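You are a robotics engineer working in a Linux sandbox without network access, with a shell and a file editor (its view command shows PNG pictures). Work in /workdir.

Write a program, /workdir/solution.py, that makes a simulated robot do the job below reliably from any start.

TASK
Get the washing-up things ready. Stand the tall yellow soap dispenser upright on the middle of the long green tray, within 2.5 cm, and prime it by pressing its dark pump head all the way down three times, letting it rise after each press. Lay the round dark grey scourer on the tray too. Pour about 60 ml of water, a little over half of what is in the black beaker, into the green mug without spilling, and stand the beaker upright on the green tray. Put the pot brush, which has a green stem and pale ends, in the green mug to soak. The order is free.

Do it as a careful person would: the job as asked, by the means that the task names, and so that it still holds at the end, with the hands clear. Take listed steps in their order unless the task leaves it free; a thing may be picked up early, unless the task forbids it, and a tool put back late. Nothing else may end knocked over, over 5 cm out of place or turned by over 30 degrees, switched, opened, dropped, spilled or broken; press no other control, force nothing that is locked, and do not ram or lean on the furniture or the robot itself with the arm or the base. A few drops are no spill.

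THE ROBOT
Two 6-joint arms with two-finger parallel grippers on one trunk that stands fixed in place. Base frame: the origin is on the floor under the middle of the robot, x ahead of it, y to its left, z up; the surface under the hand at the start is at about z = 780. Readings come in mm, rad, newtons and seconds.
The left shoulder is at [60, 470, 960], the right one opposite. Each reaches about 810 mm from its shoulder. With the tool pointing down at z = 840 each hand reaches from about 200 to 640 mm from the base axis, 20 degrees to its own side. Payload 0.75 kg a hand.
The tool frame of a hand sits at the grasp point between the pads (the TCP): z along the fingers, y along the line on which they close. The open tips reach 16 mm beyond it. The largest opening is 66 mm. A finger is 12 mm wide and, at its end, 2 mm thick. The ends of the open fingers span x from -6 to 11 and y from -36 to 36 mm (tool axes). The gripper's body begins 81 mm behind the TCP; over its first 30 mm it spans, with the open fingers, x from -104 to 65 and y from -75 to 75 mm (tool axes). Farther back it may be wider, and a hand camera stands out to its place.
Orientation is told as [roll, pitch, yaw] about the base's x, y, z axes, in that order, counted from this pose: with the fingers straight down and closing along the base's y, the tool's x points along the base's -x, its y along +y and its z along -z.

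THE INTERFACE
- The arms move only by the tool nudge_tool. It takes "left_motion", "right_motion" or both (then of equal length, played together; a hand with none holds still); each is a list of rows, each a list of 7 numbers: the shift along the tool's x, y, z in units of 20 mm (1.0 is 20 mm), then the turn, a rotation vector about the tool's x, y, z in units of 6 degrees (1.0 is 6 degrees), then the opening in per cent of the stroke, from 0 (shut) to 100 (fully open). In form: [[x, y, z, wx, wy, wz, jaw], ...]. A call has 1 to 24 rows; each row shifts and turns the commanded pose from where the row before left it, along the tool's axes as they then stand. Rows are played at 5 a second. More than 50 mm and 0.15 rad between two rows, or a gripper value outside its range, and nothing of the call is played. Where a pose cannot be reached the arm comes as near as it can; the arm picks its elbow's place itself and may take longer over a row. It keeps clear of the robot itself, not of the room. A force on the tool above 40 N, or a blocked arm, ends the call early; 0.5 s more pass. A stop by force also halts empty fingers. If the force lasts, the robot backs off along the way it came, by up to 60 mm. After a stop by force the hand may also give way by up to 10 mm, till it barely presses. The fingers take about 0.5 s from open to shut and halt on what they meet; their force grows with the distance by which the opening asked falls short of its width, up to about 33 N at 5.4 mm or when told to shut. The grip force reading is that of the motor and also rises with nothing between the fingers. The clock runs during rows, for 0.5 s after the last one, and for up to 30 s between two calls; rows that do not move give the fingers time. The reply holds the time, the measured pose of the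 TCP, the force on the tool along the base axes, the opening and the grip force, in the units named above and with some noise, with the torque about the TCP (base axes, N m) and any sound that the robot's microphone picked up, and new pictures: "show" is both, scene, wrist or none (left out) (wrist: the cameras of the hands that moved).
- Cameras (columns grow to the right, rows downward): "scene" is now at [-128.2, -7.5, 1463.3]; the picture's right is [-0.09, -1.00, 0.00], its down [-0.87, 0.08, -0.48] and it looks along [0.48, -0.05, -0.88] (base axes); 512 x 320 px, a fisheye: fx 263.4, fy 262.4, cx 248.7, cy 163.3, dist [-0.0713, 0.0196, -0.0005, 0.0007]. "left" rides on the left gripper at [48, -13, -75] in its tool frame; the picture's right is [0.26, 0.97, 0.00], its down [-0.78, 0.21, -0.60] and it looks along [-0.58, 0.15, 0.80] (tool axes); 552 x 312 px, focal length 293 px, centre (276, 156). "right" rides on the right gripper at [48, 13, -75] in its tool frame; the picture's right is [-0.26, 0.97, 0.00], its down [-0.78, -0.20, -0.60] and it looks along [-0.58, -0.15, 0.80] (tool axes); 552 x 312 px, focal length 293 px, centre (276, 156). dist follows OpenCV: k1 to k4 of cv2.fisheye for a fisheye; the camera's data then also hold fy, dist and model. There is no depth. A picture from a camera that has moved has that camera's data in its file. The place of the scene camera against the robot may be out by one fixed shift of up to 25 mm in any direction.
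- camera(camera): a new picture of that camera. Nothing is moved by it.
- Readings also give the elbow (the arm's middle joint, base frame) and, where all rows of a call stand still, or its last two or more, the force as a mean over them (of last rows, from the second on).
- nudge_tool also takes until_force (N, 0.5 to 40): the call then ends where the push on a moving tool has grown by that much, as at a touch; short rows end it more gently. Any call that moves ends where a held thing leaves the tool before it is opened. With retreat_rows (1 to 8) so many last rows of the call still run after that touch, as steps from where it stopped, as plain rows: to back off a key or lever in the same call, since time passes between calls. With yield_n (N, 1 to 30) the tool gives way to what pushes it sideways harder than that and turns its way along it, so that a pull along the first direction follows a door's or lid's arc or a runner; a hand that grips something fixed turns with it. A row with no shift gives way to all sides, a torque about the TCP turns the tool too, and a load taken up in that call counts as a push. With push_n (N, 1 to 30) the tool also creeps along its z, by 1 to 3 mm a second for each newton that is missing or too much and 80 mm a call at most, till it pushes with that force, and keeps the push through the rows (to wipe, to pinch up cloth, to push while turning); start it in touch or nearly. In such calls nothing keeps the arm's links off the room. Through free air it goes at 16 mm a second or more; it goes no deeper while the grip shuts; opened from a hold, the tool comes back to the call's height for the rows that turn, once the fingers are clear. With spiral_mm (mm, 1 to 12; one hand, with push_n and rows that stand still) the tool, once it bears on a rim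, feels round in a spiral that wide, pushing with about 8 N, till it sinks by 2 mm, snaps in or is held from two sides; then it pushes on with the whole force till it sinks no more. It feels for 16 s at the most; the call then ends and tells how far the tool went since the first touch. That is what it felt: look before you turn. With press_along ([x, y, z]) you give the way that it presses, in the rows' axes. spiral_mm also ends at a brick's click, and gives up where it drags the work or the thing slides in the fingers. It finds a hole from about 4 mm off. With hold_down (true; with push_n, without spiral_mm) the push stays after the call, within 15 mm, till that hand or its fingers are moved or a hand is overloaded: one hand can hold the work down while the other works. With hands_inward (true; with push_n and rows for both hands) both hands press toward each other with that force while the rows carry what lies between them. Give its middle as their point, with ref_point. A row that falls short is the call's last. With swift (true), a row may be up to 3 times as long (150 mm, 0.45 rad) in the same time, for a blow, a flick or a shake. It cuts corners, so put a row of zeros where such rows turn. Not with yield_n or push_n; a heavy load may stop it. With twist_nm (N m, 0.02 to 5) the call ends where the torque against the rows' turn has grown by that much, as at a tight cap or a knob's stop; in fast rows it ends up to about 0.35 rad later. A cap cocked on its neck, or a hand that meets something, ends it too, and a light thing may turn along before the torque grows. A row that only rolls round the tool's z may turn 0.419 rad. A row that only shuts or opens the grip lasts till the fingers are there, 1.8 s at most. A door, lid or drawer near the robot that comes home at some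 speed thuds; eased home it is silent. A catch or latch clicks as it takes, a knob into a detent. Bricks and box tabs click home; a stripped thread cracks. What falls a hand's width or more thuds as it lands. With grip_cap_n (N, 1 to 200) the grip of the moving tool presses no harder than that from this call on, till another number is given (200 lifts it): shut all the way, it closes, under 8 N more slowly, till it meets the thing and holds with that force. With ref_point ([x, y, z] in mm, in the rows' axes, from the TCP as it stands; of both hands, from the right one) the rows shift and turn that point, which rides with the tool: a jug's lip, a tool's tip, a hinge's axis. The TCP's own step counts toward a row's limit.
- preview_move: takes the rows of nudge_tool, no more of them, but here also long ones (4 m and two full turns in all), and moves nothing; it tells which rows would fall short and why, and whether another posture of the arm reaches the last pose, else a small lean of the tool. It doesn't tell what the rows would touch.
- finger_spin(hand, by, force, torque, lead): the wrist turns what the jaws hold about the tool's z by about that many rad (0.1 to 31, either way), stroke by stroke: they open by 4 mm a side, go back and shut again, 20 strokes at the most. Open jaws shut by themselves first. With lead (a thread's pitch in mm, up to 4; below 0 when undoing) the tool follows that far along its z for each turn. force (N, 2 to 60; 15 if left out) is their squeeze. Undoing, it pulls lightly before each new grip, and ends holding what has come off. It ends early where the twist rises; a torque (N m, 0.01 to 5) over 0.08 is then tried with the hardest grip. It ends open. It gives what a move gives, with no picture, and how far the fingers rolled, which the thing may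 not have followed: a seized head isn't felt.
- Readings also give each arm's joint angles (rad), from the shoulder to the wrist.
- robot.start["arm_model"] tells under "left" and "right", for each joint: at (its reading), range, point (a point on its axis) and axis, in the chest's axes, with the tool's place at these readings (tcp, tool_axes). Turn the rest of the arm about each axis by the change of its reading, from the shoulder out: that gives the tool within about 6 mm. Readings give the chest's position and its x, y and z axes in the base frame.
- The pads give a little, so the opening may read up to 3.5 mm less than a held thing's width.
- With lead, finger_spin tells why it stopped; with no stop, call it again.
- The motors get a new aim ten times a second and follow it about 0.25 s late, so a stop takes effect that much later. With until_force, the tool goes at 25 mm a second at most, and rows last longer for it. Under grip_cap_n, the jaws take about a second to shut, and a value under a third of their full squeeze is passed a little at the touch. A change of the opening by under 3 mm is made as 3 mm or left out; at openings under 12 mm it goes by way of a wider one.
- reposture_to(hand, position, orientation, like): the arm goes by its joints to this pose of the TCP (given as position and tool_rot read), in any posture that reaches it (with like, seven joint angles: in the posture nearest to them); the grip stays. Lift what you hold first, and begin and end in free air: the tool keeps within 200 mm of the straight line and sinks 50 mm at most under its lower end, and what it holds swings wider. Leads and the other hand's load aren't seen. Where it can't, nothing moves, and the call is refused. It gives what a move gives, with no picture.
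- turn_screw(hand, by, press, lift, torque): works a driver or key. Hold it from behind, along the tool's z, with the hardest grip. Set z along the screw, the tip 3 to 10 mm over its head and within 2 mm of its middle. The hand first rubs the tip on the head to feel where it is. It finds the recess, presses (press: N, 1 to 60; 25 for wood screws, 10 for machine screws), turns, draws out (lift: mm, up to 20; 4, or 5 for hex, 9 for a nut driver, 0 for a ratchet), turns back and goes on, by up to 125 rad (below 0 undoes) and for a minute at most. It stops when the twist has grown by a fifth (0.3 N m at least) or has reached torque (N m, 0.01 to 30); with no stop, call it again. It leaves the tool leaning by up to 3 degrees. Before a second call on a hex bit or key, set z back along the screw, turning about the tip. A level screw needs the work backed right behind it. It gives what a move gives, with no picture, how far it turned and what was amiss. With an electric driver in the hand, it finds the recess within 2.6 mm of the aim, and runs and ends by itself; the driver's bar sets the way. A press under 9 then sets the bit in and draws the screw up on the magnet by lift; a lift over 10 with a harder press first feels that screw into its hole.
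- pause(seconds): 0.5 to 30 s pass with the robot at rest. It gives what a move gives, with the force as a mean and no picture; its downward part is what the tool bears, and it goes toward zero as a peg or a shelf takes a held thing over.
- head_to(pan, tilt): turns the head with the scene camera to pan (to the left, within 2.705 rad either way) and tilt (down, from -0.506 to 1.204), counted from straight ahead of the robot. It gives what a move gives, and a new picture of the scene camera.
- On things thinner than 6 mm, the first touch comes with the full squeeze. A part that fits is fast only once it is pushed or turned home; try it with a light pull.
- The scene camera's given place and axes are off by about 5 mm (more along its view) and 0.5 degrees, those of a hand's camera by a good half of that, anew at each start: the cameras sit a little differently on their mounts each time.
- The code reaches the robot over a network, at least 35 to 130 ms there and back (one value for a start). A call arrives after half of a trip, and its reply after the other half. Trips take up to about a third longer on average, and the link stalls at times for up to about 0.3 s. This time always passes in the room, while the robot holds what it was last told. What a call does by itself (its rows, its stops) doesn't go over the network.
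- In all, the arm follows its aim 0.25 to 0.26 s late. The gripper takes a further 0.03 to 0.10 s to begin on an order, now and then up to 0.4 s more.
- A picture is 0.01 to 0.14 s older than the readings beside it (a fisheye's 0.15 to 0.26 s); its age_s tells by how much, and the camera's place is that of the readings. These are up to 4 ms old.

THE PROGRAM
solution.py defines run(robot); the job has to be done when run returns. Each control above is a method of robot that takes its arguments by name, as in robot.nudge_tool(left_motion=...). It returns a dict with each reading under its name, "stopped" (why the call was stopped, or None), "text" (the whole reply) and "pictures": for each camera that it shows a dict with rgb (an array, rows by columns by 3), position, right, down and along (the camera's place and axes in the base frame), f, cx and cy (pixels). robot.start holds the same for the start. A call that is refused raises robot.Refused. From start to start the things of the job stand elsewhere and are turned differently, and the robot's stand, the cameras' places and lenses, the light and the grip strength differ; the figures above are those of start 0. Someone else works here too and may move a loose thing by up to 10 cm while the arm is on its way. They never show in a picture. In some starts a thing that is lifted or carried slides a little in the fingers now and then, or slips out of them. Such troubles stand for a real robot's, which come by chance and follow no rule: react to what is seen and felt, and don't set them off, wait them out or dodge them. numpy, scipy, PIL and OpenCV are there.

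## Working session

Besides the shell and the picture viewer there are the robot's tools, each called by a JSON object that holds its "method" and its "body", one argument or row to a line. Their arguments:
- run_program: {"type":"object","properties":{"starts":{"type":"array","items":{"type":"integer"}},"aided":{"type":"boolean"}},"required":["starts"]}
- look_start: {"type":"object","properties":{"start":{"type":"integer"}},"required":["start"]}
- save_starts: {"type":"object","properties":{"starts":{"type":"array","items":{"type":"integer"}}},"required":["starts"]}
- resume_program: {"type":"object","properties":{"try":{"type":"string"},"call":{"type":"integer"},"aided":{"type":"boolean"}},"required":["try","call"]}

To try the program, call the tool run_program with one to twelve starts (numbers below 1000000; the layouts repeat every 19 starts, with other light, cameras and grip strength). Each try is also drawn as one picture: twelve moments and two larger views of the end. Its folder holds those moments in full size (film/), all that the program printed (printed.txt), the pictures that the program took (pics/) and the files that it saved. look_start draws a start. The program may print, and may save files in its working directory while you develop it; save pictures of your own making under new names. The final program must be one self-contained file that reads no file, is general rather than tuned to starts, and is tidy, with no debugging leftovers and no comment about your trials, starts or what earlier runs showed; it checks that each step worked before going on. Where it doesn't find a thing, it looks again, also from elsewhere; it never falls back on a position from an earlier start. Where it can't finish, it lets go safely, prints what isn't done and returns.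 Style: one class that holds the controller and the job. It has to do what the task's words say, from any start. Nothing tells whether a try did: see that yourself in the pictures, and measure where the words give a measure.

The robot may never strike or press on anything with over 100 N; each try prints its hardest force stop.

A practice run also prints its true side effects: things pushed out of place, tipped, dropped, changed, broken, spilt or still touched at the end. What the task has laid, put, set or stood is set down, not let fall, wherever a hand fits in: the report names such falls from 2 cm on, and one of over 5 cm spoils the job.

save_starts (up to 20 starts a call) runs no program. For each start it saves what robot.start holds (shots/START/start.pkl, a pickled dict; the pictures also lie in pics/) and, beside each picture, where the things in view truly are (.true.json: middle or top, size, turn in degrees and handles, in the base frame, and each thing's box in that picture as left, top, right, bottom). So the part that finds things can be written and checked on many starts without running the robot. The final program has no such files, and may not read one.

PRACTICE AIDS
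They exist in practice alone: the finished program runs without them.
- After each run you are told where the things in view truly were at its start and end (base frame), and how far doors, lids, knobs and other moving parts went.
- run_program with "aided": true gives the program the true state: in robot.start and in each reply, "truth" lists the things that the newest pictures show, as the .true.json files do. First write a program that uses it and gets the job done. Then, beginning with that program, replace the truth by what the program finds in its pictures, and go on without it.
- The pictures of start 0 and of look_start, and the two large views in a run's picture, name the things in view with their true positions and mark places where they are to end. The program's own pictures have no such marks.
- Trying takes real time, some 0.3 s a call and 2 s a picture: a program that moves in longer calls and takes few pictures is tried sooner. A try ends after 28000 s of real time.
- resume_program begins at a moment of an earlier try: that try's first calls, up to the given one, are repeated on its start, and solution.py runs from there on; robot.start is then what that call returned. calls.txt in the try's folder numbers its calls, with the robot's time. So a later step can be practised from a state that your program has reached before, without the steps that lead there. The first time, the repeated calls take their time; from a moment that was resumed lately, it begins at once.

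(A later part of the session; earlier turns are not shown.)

```bash
cd /workdir && cat src/p1_head* src/p2_geom* src/p3_shapes* src/p3b_class*
```

```text
"""Get the washing-up things ready.

The places of the things and the errors of the cameras and joints are kept in one Kalman filter,
which is fed by fitting the things' outlines to every picture. Grasps, set-downs and the pour are
chosen from many candidates by reach and clearance, and are played as joint paths that allow for
the joints' sag and friction. Lengths are in mm and angles in rad.
"""
import itertools
from types import SimpleNamespace

import cv2
import numpy as np
from scipy import ndimage
from scipy.sparse import csgraph
from scipy.spatial.transform import Rotation

X, Y, Z = range(3)
DEG = np.pi / 180

# The robot.
HANDS = ("left", "right")
SIDE = {"left": 1, "right": -1}
OTHER = {"left": "right", "right": "left"}
SHOULDER = {"left": np.array([60.0, 470, 960]), "right": np.array([60.0, -470, 960])}
UPPER_ARM, FOREARM, HAND, ELBOW_SET = 305.9, 300.0, 199.7, 0.1967
JOINT_LOW = np.array([-3.054, -1.815, 0.035, -3.054, 0.06, -3.054])  # the wrist is never straightened
JOINT_HIGH = np.array([3.054, 1.222, 3.107, 3.054, 2.199, 3.054])
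FRICTION = np.array([0.2, 0.4, 0.5, 0.2, 0.28, 0.25]) * DEG
FRICTION_BY_REACH = np.array([0, 0.74, 0, 0, 0, 0]) * DEG / 500
SAG_BY_REACH = np.array([0, 1.42, 0.37, 0, 0, 0]) * DEG / 500
TRIM_RANGE = np.array([[[-3], [-0.3]], [[3], [1.5]]]) * DEG  # of the sag and the friction learnt on the way
OPENING = 66.0
HEAD_TILT = 0.82
EYE = np.array([48.0, -13, -75])  # the left hand's camera, in the tool frame
TIP = np.array([6.0, 0, 16])  # the lower edge of the shut fingertips, in the tool frame
# Balls (x, y, z, radius) in the tool frame that cover the open fingers and the rest of the hand.
FINGER_BALLS = np.array([(x, side * y, z, r) for side in (-1, 1) for x, y, z, r in
                         [(2, 36, 10, 6), (2, 39, -8, 9), (0, 44, -30, 14), (0, 48, -58, 21)]])
HAND_BALLS = np.array([(0, y, -95, 20) for y in (-58, -30, 0, 30, 58)]
                      + [(-82, 0, -104, 27), (-48, 0, -108, 29), (46, -12, -92, 20), (46, 12, -92, 20),
                         (0, 0, -128, 42), (0, 0, -165, 40), (0, 0, -200, 38)])
# What the open fingers hide from the left hand's camera, in units of its focal length.
FINGER_OUTLINES = [np.array([(-1.2, -0.27), (-0.29, -0.345), (-0.29, -0.16), (-0.89, 0.8), (-1.2, 0.8)]),
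                   np.array([(0.31, -0.19), (1.2, 0.26), (1.2, 0.8), (0.37, 0.8), (0.235, -0.05)])]

# The table and the things on it.
TABLE = 780.0
WORK_AREA = (200, 720, -570, 480)  # least and most x, least and most y
FLOOR = 4.0  # the thickness of the tray's, the mug's and the beaker's floor
# The colours of things against the table's wood, as mixtures of normal distributions:
# weight, then the middle and the spread of (redness, greenness, lightness).
COLOURS = {
    "wood": [(0.5, (0.03, 0, -0.12), (0.04, 0.05, 0.22)), (0.5, (-0.02, 0.02, 0.17), (0.04, 0.05, 0.13))],
    "other": [(1.0, (-0.1, 0, -0.3), (0.4, 0.4, 0.8))],
    "yellow": [(0.6, (-0.11, 0.44, -0.1), (0.04, 0.08, 0.2)), (0.4, (-0.05, 0.32, -0.45), (0.06, 0.11, 0.27))],
    "green": [(0.65, (-0.45, 0.51, 0.02), (0.06, 0.05, 0.2)), (0.35, (-0.39, 0.43, -0.25), (0.12, 0.15, 0.45))],
    "black": [(0.85, (-0.12, -0.07, -1.15), (0.11, 0.08, 0.45)), (0.15, (-0.27, -0.06, -0.52), (0.03, 0.04, 0.15))],
    "grey": [(0.8, (-0.26, -0.02, -0.43), (0.03, 0.03, 0.15)), (0.2, (-0.18, -0.05, -0.55), (0.05, 0.03, 0.2))],
    "pale": [(0.75, (-0.3, -0.02, 0.48), (0.03, 0.04, 0.15)), (0.25, (-0.21, -0.04, 0.12), (0.06, 0.04, 0.22))],
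    "stem": [(0.6, (-0.73, 0.91, -0.4), (0.15, 0.2, 0.25)), (0.4, (-1.06, 1.33, -0.4), (0.2, 0.25, 0.2))],
}


def turn(axis, angle):
    """Homogeneous rotations about a coordinate axis."""
    angle = np.asarray(angle, float)
    out = np.zeros(angle.shape + (4, 4)) + np.eye(4)
    i, j = (axis + 1) % 3, (axis + 2) % 3
    out[..., i, i] = out[..., j, j] = np.cos(angle)
    out[..., j, i] = np.sin(angle)
    out[..., i, j] = -np.sin(angle)
    return out


def shift(x, y=None, z=None):
    """Homogeneous translations, from vectors or from their three components."""
    offset = np.asarray(x, float) if y is None else np.stack(np.broadcast_arrays(x, y, z), -1)
    out = np.zeros(offset.shape[:-1] + (4, 4)) + np.eye(4)
    out[..., :3, 3] = offset
    return out


def from_vector(vector):
    """Poses from (shift, rotation vector)."""
    out = shift(vector[..., :3])
    out[..., :3, :3] = Rotation.from_rotvec(vector[..., 3:]).as_matrix()
    return out


def to_vector(pose):
    return np.concatenate([pose[..., :3, 3], Rotation.from_matrix(pose[..., :3, :3]).as_rotvec()], -1)


def place_of(pose):
    return pose[..., :3, 3]


def transform(pose, points):
    return points @ np.swapaxes(pose[..., :3, :3], -1, -2) + pose[..., None, :3, 3]


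def unit(vector):
    return vector / (np.linalg.norm(vector, axis=-1, keepdims=True) + 1e-9)


def excess(value, limit, scale):
    """Squared overshoot of a limit, in units of scale."""
    return (np.maximum(value - limit, 0) / scale) ** 2


def aimed(point, azimuth, dip):
    """Tool poses at point that close level and point along azimuth, dip below the horizon."""
    return shift(point) @ turn(Z, azimuth) @ turn(Y, np.pi / 2 + np.asarray(dip))


def bearing(hand, point):
    offset = point - SHOULDER[hand]
    return np.arctan2(offset[..., Y], offset[..., X])


def links(hand, joints):
    """Poses of the elbow, the wrist and the tool."""
    q, sign = np.moveaxis(joints, -1, 0), -SIDE[hand]
    elbow = shift(SHOULDER[hand]) @ turn(Z, sign * q[0]) @ turn(Y, q[1] + ELBOW_SET) @ shift(0, 0, UPPER_ARM)
    wrist = elbow @ turn(Y, q[2] - ELBOW_SET) @ shift(0, 0, FOREARM)
    return elbow, wrist, wrist @ turn(Z, sign * q[3]) @ turn(Y, q[4]) @ turn(Z, sign * q[5]) @ shift(0, 0, HAND)


def forward(hand, joints):
    return links(hand, joints)[2]


def inverse(hand, tool):
    """Joint angles for tool poses, always with the wrist bent the same way; NaN if too far."""
    wrist = place_of(tool) - HAND * tool[..., :3, Z] - SHOULDER[hand]
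    span = np.linalg.norm(wrist, axis=-1)
    waist = np.arctan2(wrist[..., Y], wrist[..., X])
    with np.errstate(invalid="ignore"):
        lean = np.arccos(wrist[..., Z] / span)
        upper = lean - np.arccos((UPPER_ARM ** 2 + span ** 2 - FOREARM ** 2) / (2 * UPPER_ARM * span))
        fore = lean + np.arccos((FOREARM ** 2 + span ** 2 - UPPER_ARM ** 2) / (2 * FOREARM * span))
    rest = turn(Y, -fore) @ turn(Z, -waist) @ tool
    sign = -SIDE[hand]
    return np.stack(np.broadcast_arrays(
        sign * waist, upper - ELBOW_SET, fore - upper + ELBOW_SET,
        sign * np.arctan2(rest[..., Y, Z], rest[..., X, Z]), np.arccos(np.clip(rest[..., Z, Z], -1, 1)),
        sign * np.arctan2(rest[..., Z, Y], -rest[..., Z, X])), -1)


def strain(joints):
    """The cost of postures that stretch the arm, straighten the wrist, lean far back or near a joint's end."""
    return (excess(-joints[..., 2], -0.85, 0.22) + excess(-joints[..., 4], -0.42, 0.13) + excess(-joints[..., 1], 0.4, 0.1)
            + excess(np.maximum(joints - JOINT_HIGH, JOINT_LOW - joints).max(-1), -0.2, 0.1))


def between(start, end, spacing=12.0):
    """Poses along the straight way from start (left out) to end."""
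    step = to_vector(np.linalg.inv(start) @ end)
    count = int(max(np.linalg.norm(step[:3]) / spacing, np.linalg.norm(step[3:]) / 0.06)) + 1
    return start @ from_vector(np.outer(np.arange(1, count + 1) / count, step))


def refine(path, spacing):
    """A joint path with points put in, so that no joint steps farther than spacing."""
    pieces = [np.linspace(a, b, int(np.abs(b - a).max() / spacing) + 2)[1:] for a, b in zip(path, path[1:])]
    return np.vstack([path[:1], *pieces])


def lathe(*rings):
    """Points on a round body, from rings (radius, height)."""
    angles = np.linspace(0, 2 * np.pi, 48, endpoint=False)
    return np.array([(r * np.cos(a), r * np.sin(a), z) for r, z in rings for a in angles])


def slab(*layers, middle=0.0):
    """Points on a block, from layers (half length, half width, corner radius, height)."""
    return np.array([(middle + sx * (x - r + r * np.cos(a)), sy * (y - r + r * np.sin(a)), z)
                     for x, y, r, z in layers for sx in (-1, 1) for sy in (-1, 1)
                     for a in np.linspace(0, np.pi / 2, 5)])


def bar(half_length, half_width, bottom, top, middle=0.0):
    """Points on a level bar with rounded edges."""
    return slab(*[(half_length - inset, half_width - inset, 3.5 - inset, z) for inset, z in
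                  [(3, bottom), (0, bottom + 3), (0, top - 3), (3, top)]], middle=middle)


def part(points, colour, use="find, fit"):
    """A convex part; its outline serves to "find" the thing, to "fit" it finely, or to tell its "turn"."""
    return SimpleNamespace(points=points, colour=colour, use=use)


# Each thing's parts, in a frame at the middle of its foot.
PARTS = {
    "tray": [part(slab((118, 43, 16.7, 0), (120, 47.5, 20.7, 16)), "green", "find, fit, turn")],
    "dispenser": [part(lathe((27.1, 0), (27.1, 148.6), (11.8, 192.4)), "yellow"),
                  part(lathe((11.8, 192.4), (12.5, 215)), None),
                  part(bar(30.5, 9.5, 239.5, 251, middle=17.5), "black", "turn")],
    "mug": [part(lathe((31.7, 0), (39.8, 95)), "green"),
            part(slab((17, 4.5, 2, 70), (17, 4.5, 2, 79), middle=51), "green", "turn"),
            part(slab((4, 4.5, 2, 28), (4, 4.5, 2, 72), middle=64), "green", "turn")],
    "beaker": [part(lathe((25.2, 0), (31.8, 85)), "black")],
    "brush": [part(slab((18, 10.5, 3, 0), (19.2, 15, 3, 7), (19.2, 15, 3, 15), (17, 14, 3, 17.5)), "pale", "find, fit, turn"),
              part(lathe((5.9, 18.4), (6.5, 103)), "stem", "find"),
              part(bar(18, 7.2, 103, 118), "pale", "find, turn")],
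    "scourer": [part(lathe((20.3, 0), (26.6, 8), (26.6, 18), (15.5, 26)), "grey")],
}
HEIGHT = {name: max(piece.points[:, Z].max() for piece in parts) for name, parts in PARTS.items()}
# Upright cylinders (x, radius, bottom, top) that cover each thing.
COLUMNS = {
    "tray": [],
    "dispenser": [(0, 28, 0, 165), (0, 20, 165, 190), (0, 13, 190, 251), (20, 12, 239, 251), (38, 12, 239, 251)],
    "mug": [(0, 40, 0, 95), (55, 15, 20, 82)],
    "beaker": [(0, 32, 0, 85)],
    "brush": [(0, 25, 0, 19), (0, 7, 19, 103), (0, 21, 103, 118)],
    "scourer": [(0, 27, 0, 26)],
}
# The inside of the vessels: the radius at the table's height and at the rim.
INSIDE = {"beaker": (22.8, 29.4), "mug": (29.2, 37.3)}
# How the water differs from a vessel's wall in (redness, greenness, lightness).
WATER_SHADE = {"beaker": (0, 0, 1), "mug": (0.5, -1, 0)}

# How things are held: the height of the fingers' aim and how far the TCP stays short of it,
# the dips of the tool that will do, the opening that is read in the hold, and that for letting go.
GRASPS = {
    "dispenser": SimpleNamespace(height=202, short=-2, dips=np.array([3, 9, 15, 21]) * DEG, width=22.3, free=66),
    "beaker": SimpleNamespace(height=42, short=0, dips=np.array([26, 33, 40, 47, 54]) * DEG, width=53.5, free=66),
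    "brush": SimpleNamespace(height=110, short=3, dips=np.array([35, 50, 65, 80]) * DEG, width=14.9, free=40),
    "scourer": SimpleNamespace(height=14, short=8, dips=np.array([32, 40, 48, 58, 70, 82]) * DEG, width=53, free=63),
}
AZIMUTHS = np.arange(-72, 73, 12) * DEG  # of the tool, counted from the line from the shoulder
STAND_OFF = 65.0
LIFT = 45.0
TRAY_HALF = np.array([120, 47.5])
TRAY_END = 77.0  # from the tray's middle to the places of the beaker and the scourer
HOPELESS = 20.0  # the cost from which a plan is not tried
PORTION = 60.0
POUR_GAP = 11.0
POUR_LEAD = 6 * DEG  # how far a brisk pour tips beyond the tilt that would leave the rest in the beaker
POUR_SIDES = np.arange(-75, 76, 25) * DEG
PUMP_TRAVEL = 14.0
PRESSES = 3
MOST_ROUNDS = 16

# What the filter estimates, and how far each may be out at first.
DOUBT = {
    "scene": [15, 15, 15] + [0.6 * DEG] * 3,
    **{hand: [2, 2, 2.5] + [0.4 * DEG] * 3 for hand in HANDS},
    **{hand + " joints": np.array([1.5, 1.3, 1.6, 2.5, 2.5, 2.5]) * DEG for hand in HANDS},
    "picture": [0.7, 0.7, 0.7] + [0.15 * DEG] * 3,
    "table": [3],
    **{name: [40, 40, 0.3] for name in PARTS},
}
ENDS = np.cumsum([len(spread) for spread in DOUBT.values()])
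SLOT = {key: slice(end - len(DOUBT[key]), end) for key, end in zip(DOUBT, ENDS)}


def inner_radius(vessel, height):
    return np.interp(height, (0, HEIGHT[vessel]), INSIDE[vessel])


def volume(vessel, level):
    """The water in an upright vessel, in ml."""
    low, high = inner_radius(vessel, FLOOR), inner_radius(vessel, level)
    return np.pi * (level - FLOOR) * (low * low + low * high + high * high) / 3000


def brim_tilt(millilitres):
    """The tilt at which the beaker holds just so much."""
    tilts = np.linspace(90, 0, 46)[:, None] * DEG
    heights = np.linspace(FLOOR, HEIGHT["beaker"], 81)
    radii = inner_radius("beaker", heights)
    shore = np.clip((radii[-1] - (heights[-1] - heights) / np.tan(tilts + 1e-6)) / radii, -1, 1)
    wet = radii ** 2 * (np.arccos(shore) - shore * np.sqrt(1 - shore ** 2))
    return np.interp(millilitres, wet.mean(1) * np.ptp(heights) / 1000, tilts[:, 0])


def pouring(mug, heading, tilt, gap):
    """Poses of the beaker, tipped toward heading, with its lip over the mug and its wall gap above the rim."""
    slope = 85.6 * DEG - tilt
    height = np.minimum(42 * np.tan(slope), HEIGHT["beaker"] * np.sin(slope)) + gap / np.maximum(np.cos(slope), 0.5)
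    return (shift(mug) @ shift(0, 0, HEIGHT["mug"] + height) @ turn(Z, heading) @ turn(Y, tilt)
            @ shift(-31, 0, -HEIGHT["beaker"]))


def holds_on(name):
    """Tool poses on a thing, one for each dip, in a frame at its foot whose x is the tool's azimuth."""
    grasp = GRASPS[name]
    return aimed([0, 0, grasp.height], 0, grasp.dips) @ shift(0, 0, -grasp.short)


def beyond_rim(tray, points):
    """How far outside the tray's rim points lie, seen from above; negative inside."""
    over = np.abs(transform(np.linalg.inv(tray), points)[..., :2]) - TRAY_HALF
    return np.linalg.norm(np.maximum(over, 0), axis=-1) + np.minimum(over.max(-1), 0)


def nearness(gap):
    """A cost that sets in as a gap narrows, and rises steeply once it is gone."""
    return excess(-gap, -25, 25) + excess(-gap, 0, 4)


def project(view, camera, points):
    """The pixels and depths of points, seen from a camera pose."""
    local = (points - camera[..., None, :3, 3]) @ camera[..., :3, :3]
    depth = local[..., Z]
    flat = local[..., :2] / np.maximum(depth, 1)[..., None]
    if view.fisheye is not None:
        radius = np.hypot(flat[..., :1], flat[..., 1:]) + 1e-9
        angle = np.arctan(radius)
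        flat = flat * (angle * np.polyval([*view.fisheye[::-1], 1], angle * angle) / radius)
    return flat * view.focal + view.centre, depth


def pick(image, pixels):
    """The image's values at the nearest pixels; beyond the border, the border's."""
    columns = np.clip(pixels[..., 0] + 0.5, 0, image.shape[1] - 1).astype(int)
    rows = np.clip(pixels[..., 1] + 0.5, 0, image.shape[0] - 1).astype(int)
    return image[rows, columns]


def profile(image, pixels, normals, offsets):
    """The image's values along the normals through pixels, smoothed sideways."""
    total = 0
    for side in (-1, 0, 1):
        grid = (pixels + side * normals[:, ::-1] * [1, -1])[:, None] + normals[:, None] * offsets[:, None]
        total = total + cv2.remap(image, grid.astype(np.float32), None, cv2.INTER_LINEAR,
                                  borderMode=cv2.BORDER_REPLICATE)
    return total / 3


def hull_of(camera, points):
    """The corners of a convex body's outline, in order; None if it is not all ahead of the camera."""
    local = (points - place_of(camera)) @ camera[:3, :3]
    if local[:, Z].min() < 10:
        return None
    return points[cv2.convexHull(np.float32(1000 * local[:, :2] / local[:, 2:]), returnPoints=False)[:, 0]]


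def rim_points(camera, corners, spacing):
    """Points spaced along an outline as it is seen (in rad), with its outward normals."""
    rays = corners - place_of(camera)
    ranges = np.linalg.norm(rays, axis=1)
    onward = np.roll(rays, -1, 0)
    lengths = np.linalg.norm(unit(onward) - unit(rays), axis=1) + 1e-9
    starts = np.cumsum(lengths) - lengths
    count = int(lengths.sum() / spacing) + 3
    marks = (np.arange(count) + 0.5) * lengths.sum() / count
    side = np.searchsorted(starts, marks) - 1
    share = (marks - starts[side]) / lengths[side]
    share = share * ranges[side] / (share * ranges[side] + (1 - share) * np.roll(ranges, -1)[side])
    return corners[side] + share[:, None] * (onward - rays)[side], unit(np.cross(onward, rays))[side]


def within(camera, corners, points):
    """Whether points are seen inside an outline."""
    rays = corners - place_of(camera)
    return np.all(unit(points - place_of(camera)) @ unit(np.cross(np.roll(rays, -1, 0), rays)).T < 0.004, 1)


TURNS = np.arange(36) * 10 * DEG
RELIEF_STEP = 12.0
RELIEF_LEVELS = np.arange(15) * RELIEF_STEP
RELIEF_GRID = np.arange(204, 900, RELIEF_STEP), np.arange(-660, 661, RELIEF_STEP)


class Setback(Exception):
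    """A step did not work; the job looks again and goes on from what it then finds."""


class WashingUp:
    """The controller and the job."""

    def __init__(self, robot):
        self.robot, self.readings = robot, robot.start
        self.state = np.zeros(ENDS[-1])
        self.doubt = np.diag(np.concatenate(list(DOUBT.values())) ** 2)
        self.things = {name: SimpleNamespace(found=False, hand=None, grip=None, lift=0.0, votes=None)
                       for name in PARTS}
        self.arms = {hand: SimpleNamespace(command=None, sliding=np.zeros(6), trim=np.zeros((2, 6)), jaw=100.0,
                                           seen_from=np.zeros(6)) for hand in HANDS}
        self.wood = {}
        self.cells = np.array([(x, y, TABLE) for x in RELIEF_GRID[X] for y in RELIEF_GRID[Y]])
        self.clear = np.zeros((len(RELIEF_LEVELS), len(self.cells)), bool)
        self.blocked = self.clear.copy()
        self.relief = np.where((self.cells[:, X] < 600) & (np.abs(self.cells[:, Y]) < 450), 0.0, 1.0)
        self.room = None
        self.in_mug, self.gauged, self.pours, self.presses = 0.0, True, 0, 0

    def balls(self, hand, joints):
        """Centres and radii of balls that cover the fingers, the hand and the arm."""
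        elbow, wrist, tool = links(hand, joints + self.joint_errors(hand))
        shares = np.linspace(0, 1, 7)[1:, None]
        elbow, wrist = place_of(elbow)[..., None, :], place_of(wrist)[..., None, :]
        on_hand = np.vstack([FINGER_BALLS, HAND_BALLS])
        centres = [transform(tool, on_hand[:, :3]), wrist + shares * (elbow - wrist),
                   elbow + shares[:3] * (SHOULDER[hand] - elbow)]
        return np.concatenate(centres, -2), np.r_[on_hand[:, 3], [36] * 9]
```

```bash
cd /workdir && cat src/p4_see* src/p5_move*
```

```text
    # Seeing

    def stance(self, name, state=None):
        """The pose of a thing's foot."""
        state, thing = self.state if state is None else state, self.things[name]
        if thing.hand:
            return self.tool(thing.hand) @ thing.grip
        x, y, yaw = state[SLOT[name]]
        return shift(x, y, TABLE + state[SLOT["table"]][0] + thing.lift) @ turn(Z, yaw)

    def forget(self, key, spread):
        """Untie a part of the state from the rest, with a new doubt."""
        slot = SLOT[key]
        self.doubt[slot, :] = self.doubt[:, slot] = 0
        self.doubt[slot, slot] = np.diag(np.square(spread))

    def camera_pose(self, view, state):
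        pose = view.given @ from_vector(state[..., SLOT[view.camera]] + state[..., SLOT["picture"]])
        if view.camera == "scene":
            return pose
        return self.misreading(view.camera, view.joints, state[..., SLOT[view.camera + " joints"]]) @ pose

    def camera_slopes(self, view, state):
        """How the camera shifts and turns, in its own axes, with each part of the state."""
        moved = self.camera_pose(view, state + 1e-4 * np.eye(len(state)))
        return to_vector(np.linalg.inv(self.camera_pose(view, state)) @ moved).T / 1e-4

    def take(self, camera):
        """A new picture, with the likelihood of each colour at each pixel."""
        picture = self.robot.camera(camera=camera)["pictures"][camera]
        given = shift(picture["position"])
        left, _, right = np.linalg.svd(np.column_stack([picture["right"], picture["down"], picture["along"]]))
        given[:3, :3] = left @ right
        view = SimpleNamespace(camera=camera, given=given, rgb=picture["rgb"].astype(np.float32),
                               focal=np.array([picture["f"], picture.get("fy", picture["f"])]),
                               centre=np.array([picture["cx"], picture["cy"]]) - 0.5, fisheye=picture.get("dist"),
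                               joints=None if camera == "scene" else self.joints(camera))
        red, green, blue = np.moveaxis(np.log(cv2.GaussianBlur(view.rgb, (0, 0), 0.6) + 8), -1, 0)
        view.shades = np.dstack([red - green, 2.25 * green - blue - 1.25 * red, (red + green + blue) / 3])
        self.cover(view, self.state)
        bare, depth = project(view, self.camera_pose(view, self.state), self.cells[self.relief < 1])
        bare = bare[(depth > 0) & (pick(view.owner, bare) < 0) & (pick(view.depth, bare) > 0)]
        if len(bare) > 40 or camera not in self.wood:
            self.wood[camera] = np.median(pick(view.shades, bare), 0) if len(bare) else self.wood["scene"]
        odds = {colour: sum(weight / np.prod(spread) * np.exp(-0.5 * np.sum(
            ((view.shades - self.wood[camera] - middle) / spread) ** 2, -1)) for weight, middle, spread in mixture)
            for colour, mixture in COLOURS.items()}
        view.colours = {colour: np.float32(odds[colour] / (odds[colour] + odds["other"] + 1e-30
                                                           + (colour != "wood") * odds["wood"])) for colour in odds}
        return view

    def cover(self, view, state):
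        """Paint which thing or arm is expected in front at each pixel, and how far away."""
        camera, patches = self.camera_pose(view, state), []
        for number, (name, thing) in enumerate(self.things.items()):
            for piece in PARTS[name] if thing.found else []:
                points = transform(self.stance(name, state), piece.points)
                pixels, depth = project(view, camera, points)
                if depth.min() > 10:
                    patches.append((1e4 if name == "tray" else depth.mean(), number, cv2.convexHull(np.float32(pixels))))
        circle = np.column_stack([np.cos(np.arange(12) * np.pi / 6), np.sin(np.arange(12) * np.pi / 6)])
        for hand in set(HANDS) - {view.camera}:
            centres, radii = self.balls(hand, self.joints(hand))
            for pixel, depth, radius in zip(*project(view, camera, centres), radii):
                if depth > 2 * radius:
                    patches.append((depth, len(PARTS), pixel + circle * (radius + 14) * view.focal / depth))
        for outline in FINGER_OUTLINES if view.camera in HANDS else []:
            patches.append((0, len(PARTS), outline * [SIDE[view.camera], 1] * view.focal + view.centre))
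        view.depth = np.full(view.rgb.shape[:2], 2e4, np.float32)
        view.owner = np.full(view.rgb.shape[:2], -1, np.float32)
        for depth, number, outline in sorted(patches, key=lambda patch: -patch[0]):
            outline = np.int32(np.clip(outline.reshape(-1, 2), -5000, 5000).round())
            for image, value in ((view.depth, depth), (view.owner, number)):
                cv2.fillConvexPoly(image, outline, float(value))
                cv2.polylines(image, [outline], True, float(value), 3 if depth else 12)
        view.depth[:2] = view.depth[-2:] = view.depth[:, :2] = view.depth[:, -2:] = 0

    def in_sight(self, view, name, pixels, depth):
        front = pick(view.depth, pixels)
        own = pick(view.owner, pixels) == list(PARTS).index(name)
        return (depth > 20) & (front > 0) & (own | (front > depth))

    def outline(self, view, camera, name, stance, use, count):
        """About count points on a thing's outline: a list of (colour, points, normals, middle)."""
        hulls = [(piece, hull_of(camera, transform(stance, piece.points))) for piece in PARTS[name]]
        hulls = [(piece, corners) for piece, corners in hulls if corners is not None]
        chosen = [(piece, corners) for piece, corners in hulls if use in piece.use]
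        length = sum(np.linalg.norm(np.diff(unit(corners - place_of(camera)), axis=0), axis=1).sum()
                     for _, corners in chosen)
        found = []
        for piece, corners in chosen:
            points, normals = rim_points(camera, corners, max(length / count, 1.5 / view.focal[0]))
            free = np.ones(len(points), bool)
            for other, other_corners in hulls:
                if other is not piece and (use != "turn" or other.use != use):
                    free &= ~within(camera, other_corners, points)
            if free.any():
                found.append((piece.colour, points[free], normals[free], transform(stance, piece.points).mean(0)))
        return found

    def match(self, view, cameras, name, stance, offsets=np.zeros(3), use="find"):
        """How well a thing fits the picture, for several cameras or offsets: (contrast, share in sight)."""
        camera = cameras.reshape(-1, 4, 4)[0]
        total = seen = np.zeros(np.broadcast_shapes(cameras.shape[:-2], offsets.shape[:-1]))
        count = 0
        for colour, points, normals, middle in self.outline(view, camera, name, stance, use, 44):
            if colour is None:
                continue
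            gap = np.maximum(2.5, 1.3 * np.linalg.norm(points - place_of(camera), axis=1) / view.focal[0])[:, None]
            room = np.sum((points - middle) * normals, 1, keepdims=True)
            inward = np.minimum(np.where(np.arange(len(points))[:, None] % 2, gap, 3 * gap), 0.8 * room)
            outward = np.where(np.arange(len(points))[:, None] % 2, 1.2 * gap, 3 * gap)
            inner, depth = project(view, cameras, points - inward * normals + offsets[..., None, :])
            outer, _ = project(view, cameras, points + outward * normals + offsets[..., None, :])
            visible = self.in_sight(view, name, inner, depth) & self.in_sight(view, name, outer, depth)
            contrast = pick(view.colours[colour], inner) - pick(view.colours[colour], outer)
            total, seen, count = total + np.sum(contrast * visible, -1), seen + visible.sum(-1), count + len(points)
        return total / np.maximum(seen, max(0.35 * count, 1)), seen / max(count, 1)

    def search(self, view, camera, name, stance, reach, step, turns=(0,)):
        """The best fit of a thing near a stance: (contrast, share in sight, stance)."""
        ticks = np.arange(-(reach // step), reach // step + 1) * step
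        offsets = np.array([(x, y, 0) for x in ticks for y in ticks], float)
        best = (-1, 0, stance)
        for angle in turns:
            turned = stance @ turn(Z, angle)
            contrast, share = self.match(view, camera, name, turned, offsets)
            index = np.argmax(contrast - 0.03 * np.linalg.norm(offsets, axis=1) / reach)
            if contrast[index] > best[0]:
                best = (contrast[index], share[index], shift(offsets[index]) @ turned)
        return best

    def hunt(self, view, camera, name, middles, reach):
        """The best fit of a thing anywhere near some points."""
        long = name == "tray"
        turns = np.arange(0, np.pi, 15 * DEG) if long else (0,)
        starts = [shift(x, y, place_of(self.stance(name))[Z]) @ turn(Z, self.state[SLOT[name]][2]) for x, y in middles]
        fits = [self.search(view, camera, name, start, reach, 14 if long else 7, turns) for start in starts]
        fits = [self.search(view, camera, name, fit[2], 12, 3, np.arange(-9, 10, 3) * DEG if long else (0,))
                for fit in sorted(fits, key=lambda fit: -fit[0])[:3]]
        return max(fits, key=lambda fit: fit[0])

    def align(self, view):
        """A state near the estimate in which the known things roughly fit the picture."""
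        slopes = self.camera_slopes(view, self.state)
        spread = slopes @ self.doubt @ slopes.T
        if np.sqrt(np.trace(spread[3:, 3:])) < 1.2 * DEG:
            return self.state.copy()
        root, camera = np.linalg.cholesky(spread), self.camera_pose(view, self.state)
        random = np.random.default_rng(0)
        best = np.zeros((1, 6))
        for count, scatter in ((5000, 1.15), (1500, 0.4), (1000, 0.2), (700, 0.1), (500, 0.05)):
            tries = np.vstack([best, best[random.integers(len(best), size=count)]
                               + scatter * random.normal(size=(count, 6))])
            cameras = camera @ from_vector(tries @ root.T)
            score = -0.012 * np.sum(tries ** 2, 1)
            for name in self.standing():
                contrast, share = self.match(view, cameras, name, self.stance(name))
                score += contrast * np.sqrt(share)
            best = tries[np.argsort(-score)[:count // 100]]
        return self.state + self.doubt @ slopes.T @ np.linalg.solve(spread, root @ best[0])

    def standing(self):
        return [name for name, thing in self.things.items() if thing.found and not thing.hand]

    def settle(self, name, stance, spread):
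        """Note that a thing now stands about there."""
        thing = self.things[name]
        yaw = np.arctan2(stance[Y, X], stance[X, X])
        thing.votes = 0.25 * np.cos(TURNS - yaw) ** 9 * thing.found
        thing.found, thing.hand, thing.lift = True, None, 0.0
        for base in {"tray": (), "brush": ("tray", "mug")}.get(name, ("tray",)):
            if self.things[base].found and self.rests_on(base, place_of(stance), 0):
                thing.lift = FLOOR
        self.state[SLOT[name]] = *place_of(stance)[:2], yaw
        self.forget(name, [spread, spread, DOUBT[name][2]])

    def rests_on(self, base, point, margin):
        if base == "tray":
            return beyond_rim(self.stance(base), point[None])[0] < -margin
        return np.linalg.norm((point - place_of(self.stance(base)))[:2]) < INSIDE[base][0] - margin

    def recognise(self, view, guess, name):
        """Look for a thing where it is expected and round about, and put its place in the guess."""
        camera = self.camera_pose(view, guess)
        if self.things[name].found:
            expected = self.stance(name)
            if self.match(view, camera, name, expected)[1] < 0.25:
                return False
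            contrast, _, stance = self.search(view, camera, name, expected, 7.5, 1.5)
            if contrast < 0.8:
                better, share, elsewhere = self.hunt(view, camera, name, [place_of(expected)[:2]], 120)
                if better > max(contrast + 0.2, 0.5) and share > 0.4:
                    contrast, stance = better, elsewhere
                    self.settle(name, stance, 20)
            if contrast < 0.3:
                return False
        else:
            middles = itertools.product(*[np.arange(low + 85, high, 175) for low, high in np.reshape(WORK_AREA, (2, 2))])
            contrast, share, stance = self.hunt(view, camera, name, list(middles), 91)
            if contrast < 0.5 or share < 0.5:
                return False
            self.settle(name, stance, 40)
        guess[SLOT[name]] = *place_of(stance)[:2], self.state[SLOT[name]][2]
        return True

    def vote_on_turn(self, view, guess, name):
        """Weigh how a thing is turned, by its handle, nozzle or long side."""
        thing, camera, slot = self.things[name], self.camera_pose(view, guess), SLOT[name].stop - 1
        foot = shift(place_of(self.stance(name, guess)))
        weight = min(1, 300 / np.linalg.norm(place_of(foot) - place_of(camera)))
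        fits = np.array([self.match(view, camera, name, foot @ turn(Z, angle), use="turn") for angle in TURNS])
        thing.votes += weight * (fits[:, 0] - 0.15) * np.sqrt(fits[:, 1])
        best = TURNS[thing.votes.argmax()]
        if name in ("mug", "dispenser") or abs(np.sin(best - guess[slot])) > 0.3:
            self.state[slot] = guess[slot] = best
            self.doubt[slot, :] = self.doubt[:, slot] = 0
            self.doubt[slot, slot] = DOUBT[name][2] ** 2

    def find_edges(self, view, colour, pixels, normals, reach):
        """How far along the normals the picture's edges lie, and how clear they are (0 to 1)."""
        offsets = np.arange(-reach - 1.5, reach + 1.6, 0.5)
        shades = profile(view.shades, pixels, normals, offsets) * [1.5, 0.9, 0.6]
        strength = np.linalg.norm(shades[:, 6:] - shades[:, :-6], axis=2)
        if colour:
            likeness = profile(view.colours[colour], pixels, normals, offsets)
            strength *= 0.5 + np.clip(likeness[:, :-6] - likeness[:, 6:], -0.3, 1)
        offsets = offsets[3:-3]
        best = np.argmax(strength * np.exp(-0.5 * (offsets / reach) ** 2), 1)
        across = profile(view.rgb, pixels + normals * offsets[best, None], normals, np.arange(-2.5, 2.6, 0.5))
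        inner, outer = across[:, :2].mean(1, keepdims=True), across[:, -2:].mean(1, keepdims=True)
        blend = np.clip(np.sum((across - outer) * (inner - outer), 2) / (np.sum((inner - outer) ** 2, 2) + 1), 0, 1)
        return offsets[best] + blend.sum(1) / 2 - 2.57, np.clip(strength[np.arange(len(best)), best] / 0.25, 0, 1)

    def edge_equations(self, view, guess, name, slopes, reach):
        """What a thing's edges say about the state: (slopes, misses, weights), in pixels."""
        camera, stance = self.camera_pose(view, guess), self.stance(name, guess)
        equations = []
        for colour, points, normals, _ in self.outline(view, camera, name, stance, "fit", 160):
            pixels, depth = project(view, camera, points)
            nudged = [project(view, camera, points + 0.1 * way)[0] - pixels
                      for way in (*np.eye(3), np.cross(normals, unit(points - place_of(camera))), normals)]
            across = unit(nudged[3][:, ::-1] * [1, -1])
            across *= np.sign(np.sum(across * nudged[4], 1, keepdims=True))
            visible = np.all([self.in_sight(view, name, pixels + side * across, depth) for side in (-3, 3)], 0)
            if not visible.any():
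                continue
            pull = np.column_stack([np.sum(step * across, 1) / 0.1 for step in nudged[:3]])
            rows = -np.hstack([pull @ camera[:3, :3], np.cross(points - place_of(camera), pull) @ camera[:3, :3]]) @ slopes
            rows[:, SLOT["table"]] = pull[:, 2:]
            rows[:, SLOT[name]][:, :2] = pull[:, :2]
            if name in ("tray", "brush"):
                rows[:, SLOT[name]][:, 2] = np.cross(points - place_of(stance), pull)[:, Z]
            misses, clarity = self.find_edges(view, colour, pixels, across, reach)
            weights = clarity ** 2 / (0.45 ** 2 + (0.35 * view.focal[0] / depth) ** 2)
            equations.append((rows[visible], misses[visible], weights[visible]))
        if not equations:
            return np.zeros((0, len(guess))), np.zeros(0), np.zeros(0)
        rows, misses, weights = (np.concatenate(column) for column in zip(*equations))
        return rows, misses, weights * min(0.35, 16 / len(rows))

    def fit_outlines(self, view, guess, names):
        """Update the filter from the edges of these things."""
        prior = np.linalg.inv(self.doubt)
        for reach in (4, 3, 2, 2) if view.camera == "scene" else (8, 6, 4, 3, 2):
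            slopes = self.camera_slopes(view, guess)
            rows, misses, weights = (np.concatenate(column) for column in zip(
                *[self.edge_equations(view, guess, name, slopes, reach) for name in names]))
            step = np.zeros(len(guess))
            for _ in range(4):
                trusted = rows.T * weights / (1 + ((misses - rows @ step) / (0.4 * reach)) ** 2)
                knowledge = prior + trusted @ rows
                step = np.linalg.solve(knowledge, trusted @ misses + prior @ (self.state - guess))
            guess = guess + step
        self.state, self.doubt = guess, np.linalg.inv(knowledge)

    def carve(self, view):
        """Lower the relief of the clutter wherever the picture shows wood or a known thing beyond it."""
        pixels, depth = project(view, self.camera_pose(view, self.state), self.cells + RELIEF_LEVELS[:, None, None] * [0, 0, 1])
        owner, front = pick(view.owner, pixels), pick(view.depth, pixels)
        wood = pick(cv2.blur(view.colours["wood"], (3, 3)), pixels) > 0.5
        open_view = (depth > 30) & (front > depth)
        self.clear |= open_view & np.where(owner < 0, wood, owner < len(PARTS))
        self.blocked |= open_view & (owner < 0) & ~wood
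        solid = np.cumprod(self.blocked & ~self.clear, 0)
        self.relief = solid.sum(0) * RELIEF_LEVELS[1]
        self.room = None

    def look(self, camera):
        """Take a picture and learn from it; the view's "seen" names the things that it showed."""
        self.state[SLOT["picture"]] = 0
        self.forget("picture", np.multiply(DOUBT["picture"], 0.3 if camera == "scene" else 1))
        drift = np.zeros(len(self.state))
        if camera in HANDS:
            arm = self.arms[camera]
            drift[SLOT[camera + " joints"]] = 0.15 * DEG * min(1, np.linalg.norm(self.joints(camera) - arm.seen_from))
            arm.seen_from = self.joints(camera)
        for name in PARTS:
            drift[SLOT[name]] = 0.3, 0.3, 0.1 * DEG
        self.doubt += np.diag(drift ** 2)
        view = self.take(camera)
        guess, view.seen = self.align(view), []
        for name in sorted(PARTS, key=lambda name: not self.things[name].found):
            self.cover(view, guess)
            if not self.things[name].hand and self.recognise(view, guess, name):
                view.seen.append(name)
                if any("turn" in piece.use for piece in PARTS[name]):
                    self.vote_on_turn(view, guess, name)
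        if view.seen:
            self.cover(view, guess)
            self.fit_outlines(view, guess, view.seen)
            self.cover(view, self.state)
            self.carve(view)
        return view

    def water_in(self, view, vessel):
        """The ml of water that a picture shows in a vessel, or None if the water's edge is not clear."""
        camera = np.linalg.inv(self.stance(vessel)) @ self.camera_pose(view, self.state)
        eye, rim = place_of(camera), HEIGHT[vessel]
        angles = np.arctan2(-eye[Y], -eye[X]) + np.linspace(-1, 1, 31)
        ring = np.column_stack([np.cos(angles), np.sin(angles), 0 * angles])
        shade = view.shades @ np.float32(WATER_SHADE[vessel])
        levels, steps = np.arange(FLOOR, rim - 10, 0.25), []
        for level in levels:
            points = ring * inner_radius(vessel, level) + [0, 0, level]
            pixels, depth = project(view, camera, points)
            through = points + (eye - points) * (rim - level) / (eye[Z] - level)
            visible = self.in_sight(view, vessel, pixels, depth) & (np.hypot(*through.T[:2]) < INSIDE[vessel][1] - 3)
            across = profile(shade, pixels, unit(project(view, camera, points + ring)[0] - pixels), np.array([-1, 1]))
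            steps.append(np.clip(across[:, 0] - across[:, 1], -0.2, 0.8)[visible].sum() / max(visible.sum(), 15))
        steps = np.array(steps)
        peak = (steps > 0.7 * steps.max()) & (np.abs(levels - levels[steps.argmax()]) < 6)
        if steps.max() < 0.1:
            return None
        return volume(vessel, np.average(levels[peak], weights=steps[peak] - 0.7 * steps.max()))

    # Moving

    def joints(self, hand):
        """The joint angles as they read."""
        return np.delete(self.readings[hand + "_joint angles"], 2)

    def joint_errors(self, hand):
        return self.state[SLOT[hand + " joints"]]

    def pose_at(self, hand, joints):
        """Where the tool truly is when the joints read so."""
        return forward(hand, joints + self.joint_errors(hand))

    def misreading(self, hand, joints, errors):
        """What takes a pose on the hand from where it reads to where it is."""
        return forward(hand, joints + errors) @ np.linalg.inv(forward(hand, joints))

    def read_pose(self, hand):
        roll, pitch, yaw = self.readings[hand + "_tool_rot"]
        return shift(self.readings[hand + "_position"]) @ turn(Z, yaw) @ turn(Y, pitch) @ turn(X, roll) @ turn(Y, np.pi)

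    def tool(self, hand):
        return self.misreading(hand, self.joints(hand), self.joint_errors(hand)) @ self.read_pose(hand)

    def solve(self, hand, poses):
        """The joint readings that truly bring the tool to these poses; NaN where none do."""
        joints = inverse(hand, poses) - self.joint_errors(hand)
        joints[~np.all((joints > JOINT_LOW + 0.04) & (joints < JOINT_HIGH - 0.04), -1)] = np.nan
        return joints

    def follow(self, hand, poses):
        """The joint path from where the arm is through poses."""
        path = self.solve(hand, poses)
        if not np.all(np.abs(np.diff([self.joints(hand), *path], axis=0)) < 1.6):
            raise Setback(f"the {hand} hand cannot reach its goal")
        return path

    def commands_for(self, hand, start, path):
        """The commands under which the soft joints follow a path."""
        arm, commands = self.arms[hand], []
        reaches = np.linalg.norm((place_of(forward(hand, path)) - SHOULDER[hand])[:, :2], axis=1)
        for before, joints, reach in zip([start, *path], path, reaches):
            arm.sliding = np.clip(arm.sliding + (joints - before) / (0.2 * DEG), -1, 1)
            command = (joints + arm.trim[0] - reach * SAG_BY_REACH
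                       + arm.sliding * (arm.trim[1] + FRICTION + reach * FRICTION_BY_REACH))
            commands.append(np.clip(command, JOINT_LOW + 0.01, JOINT_HIGH - 0.01))
        return np.array(commands)

    def send(self, hand, commands, **options):
        """Play joint commands, one a row; tell whether all were played."""
        arm = self.arms[hand]
        limit = 3 if options.get("swift") else 1
        poses = [forward(hand, arm.command)]
        for start, end in zip([arm.command, *commands], commands):
            step = to_vector(np.linalg.inv(poses[-1]) @ forward(hand, end))
            count = int(max(np.linalg.norm(step[:3]) / 46, np.linalg.norm(step[3:]) / 0.14) / limit) + 1
            poses.extend(forward(hand, np.linspace(start, end, count + 1)[1:]))
        steps = to_vector(np.linalg.inv(poses[:-1]) @ np.array(poses[1:])) / np.repeat([20, 6 * DEG], 3)
        rows = np.column_stack([steps, np.full(len(steps), arm.jaw)]).tolist()
        for first in range(0, len(rows), 24):
            self.readings = self.robot.nudge_tool(**{hand + "_motion": rows[first:first + 24]}, **options)
            if self.readings["stopped"] or any("out of reach" in key for key in self.readings):
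                arm.command, arm.sliding = self.joints(hand), np.zeros(6)
                return False
        arm.command = commands[-1]
        return True

    def glide(self, hand, path, pace, free=True):
        """Follow a joint path at pace (mm a row), easing in and out; in free air, learn from the miss."""
        path = refine(np.vstack([self.joints(hand), path]), 0.02)
        poses = forward(hand, path)
        steps = to_vector(np.linalg.inv(poses[:-1]) @ poses[1:])
        effort = np.max([np.linalg.norm(steps[:, :3], axis=1) / pace,
                         np.linalg.norm(steps[:, 3:], axis=1) / (0.04 + 0.002 * pace),
                         np.abs(np.diff(path, axis=0)).max(1) / 0.13], 0)
        rows = np.r_[0, np.cumsum(effort + 1e-6)]
        marks = np.linspace(0, rows[-1], int(rows[-1] / 19) + 2)
        for start, end in zip(marks, marks[1:]):
            count = int(end - start) + (3 if end - start > 2 else 2)
            speeds = np.minimum(np.minimum(np.arange(count), np.arange(count)[::-1]) + 0.7, 3)
            progress = start + (end - start) * np.cumsum(speeds) / speeds.sum()
            piece = np.column_stack([np.interp(progress, rows, angles) for angles in path.T])
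            if not self.send(hand, self.commands_for(hand, self.joints(hand), piece)):
                return False
        if free:
            arm, miss = self.arms[hand], path[-1] - self.joints(hand)
            if abs(path[-1, 4]) < 10 * DEG:
                miss[[3, 5]] = (miss[3] + miss[5]) / 4
            miss = np.clip(miss, -1.5 * DEG, 1.5 * DEG)
            arm.trim = np.clip(arm.trim + [0.6 * miss, 0.25 * miss * arm.sliding], *TRIM_RANGE)
        return True

    def move_to(self, hand, pose, pace=14, within=None, free=True):
        """Move straight to a pose; with within, go on correcting till the tool is that near."""
        for _ in range(4):
            path = self.follow(hand, between(self.tool(hand), pose), self.joints(hand))
            if path is None:
                raise Setback(f"the {hand} hand cannot reach its goal")
            played = self.glide(hand, path, pace, free)
            miss = np.linalg.norm(place_of(self.tool(hand)) - place_of(pose))
            if played and (within is None or miss < within):
                return
            if not played and not free:
                break
        if not played or miss > 4 * within:
            raise Setback(f"the {hand} hand is held up")

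    def sink(self, hand, step, reach):
        """Lower the aim step by step; after each, yield how far the tool has sunk, lags, and just went."""
        start, aim, sunk = self.tool(hand), self.joints(hand), 0.0
        for depth in np.arange(step, reach, step):
            path = self.follow(hand, shift(0, 0, [-depth]) @ start, aim)
            if path is None or not self.send(hand, self.commands_for(hand, aim, path)):
                return
            aim, before, sunk = path[-1], sunk, place_of(start - self.tool(hand))[Z]
            yield sunk, depth - sunk, sunk - before

    def set_jaw(self, hand, width):
        """Open or shut the fingers to a width, and tell the width that they come to."""
        arm = self.arms[hand]
        arm.jaw = float(np.clip(100 * width / OPENING, 0, 100))
        self.send(hand, np.tile(arm.command, (3, 1)))
        return self.readings[hand + "_width"]

    def rest_joints(self, hand):
        return self.solve(hand, aimed([290, 470 * SIDE[hand], TABLE + 400], 0, np.pi / 2))

    def wake(self, hand):
        """Bring an arm to its resting pose, from where its commands are counted."""
        joints = self.rest_joints(hand)
        pose = forward(hand, joints)
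        self.readings = self.robot.reposture_to(hand=hand, position=place_of(pose).tolist(), orientation=[0.0] * 3,
                                                like=np.insert(joints, 2, 0).tolist())
        self.arms[hand].command = joints
```

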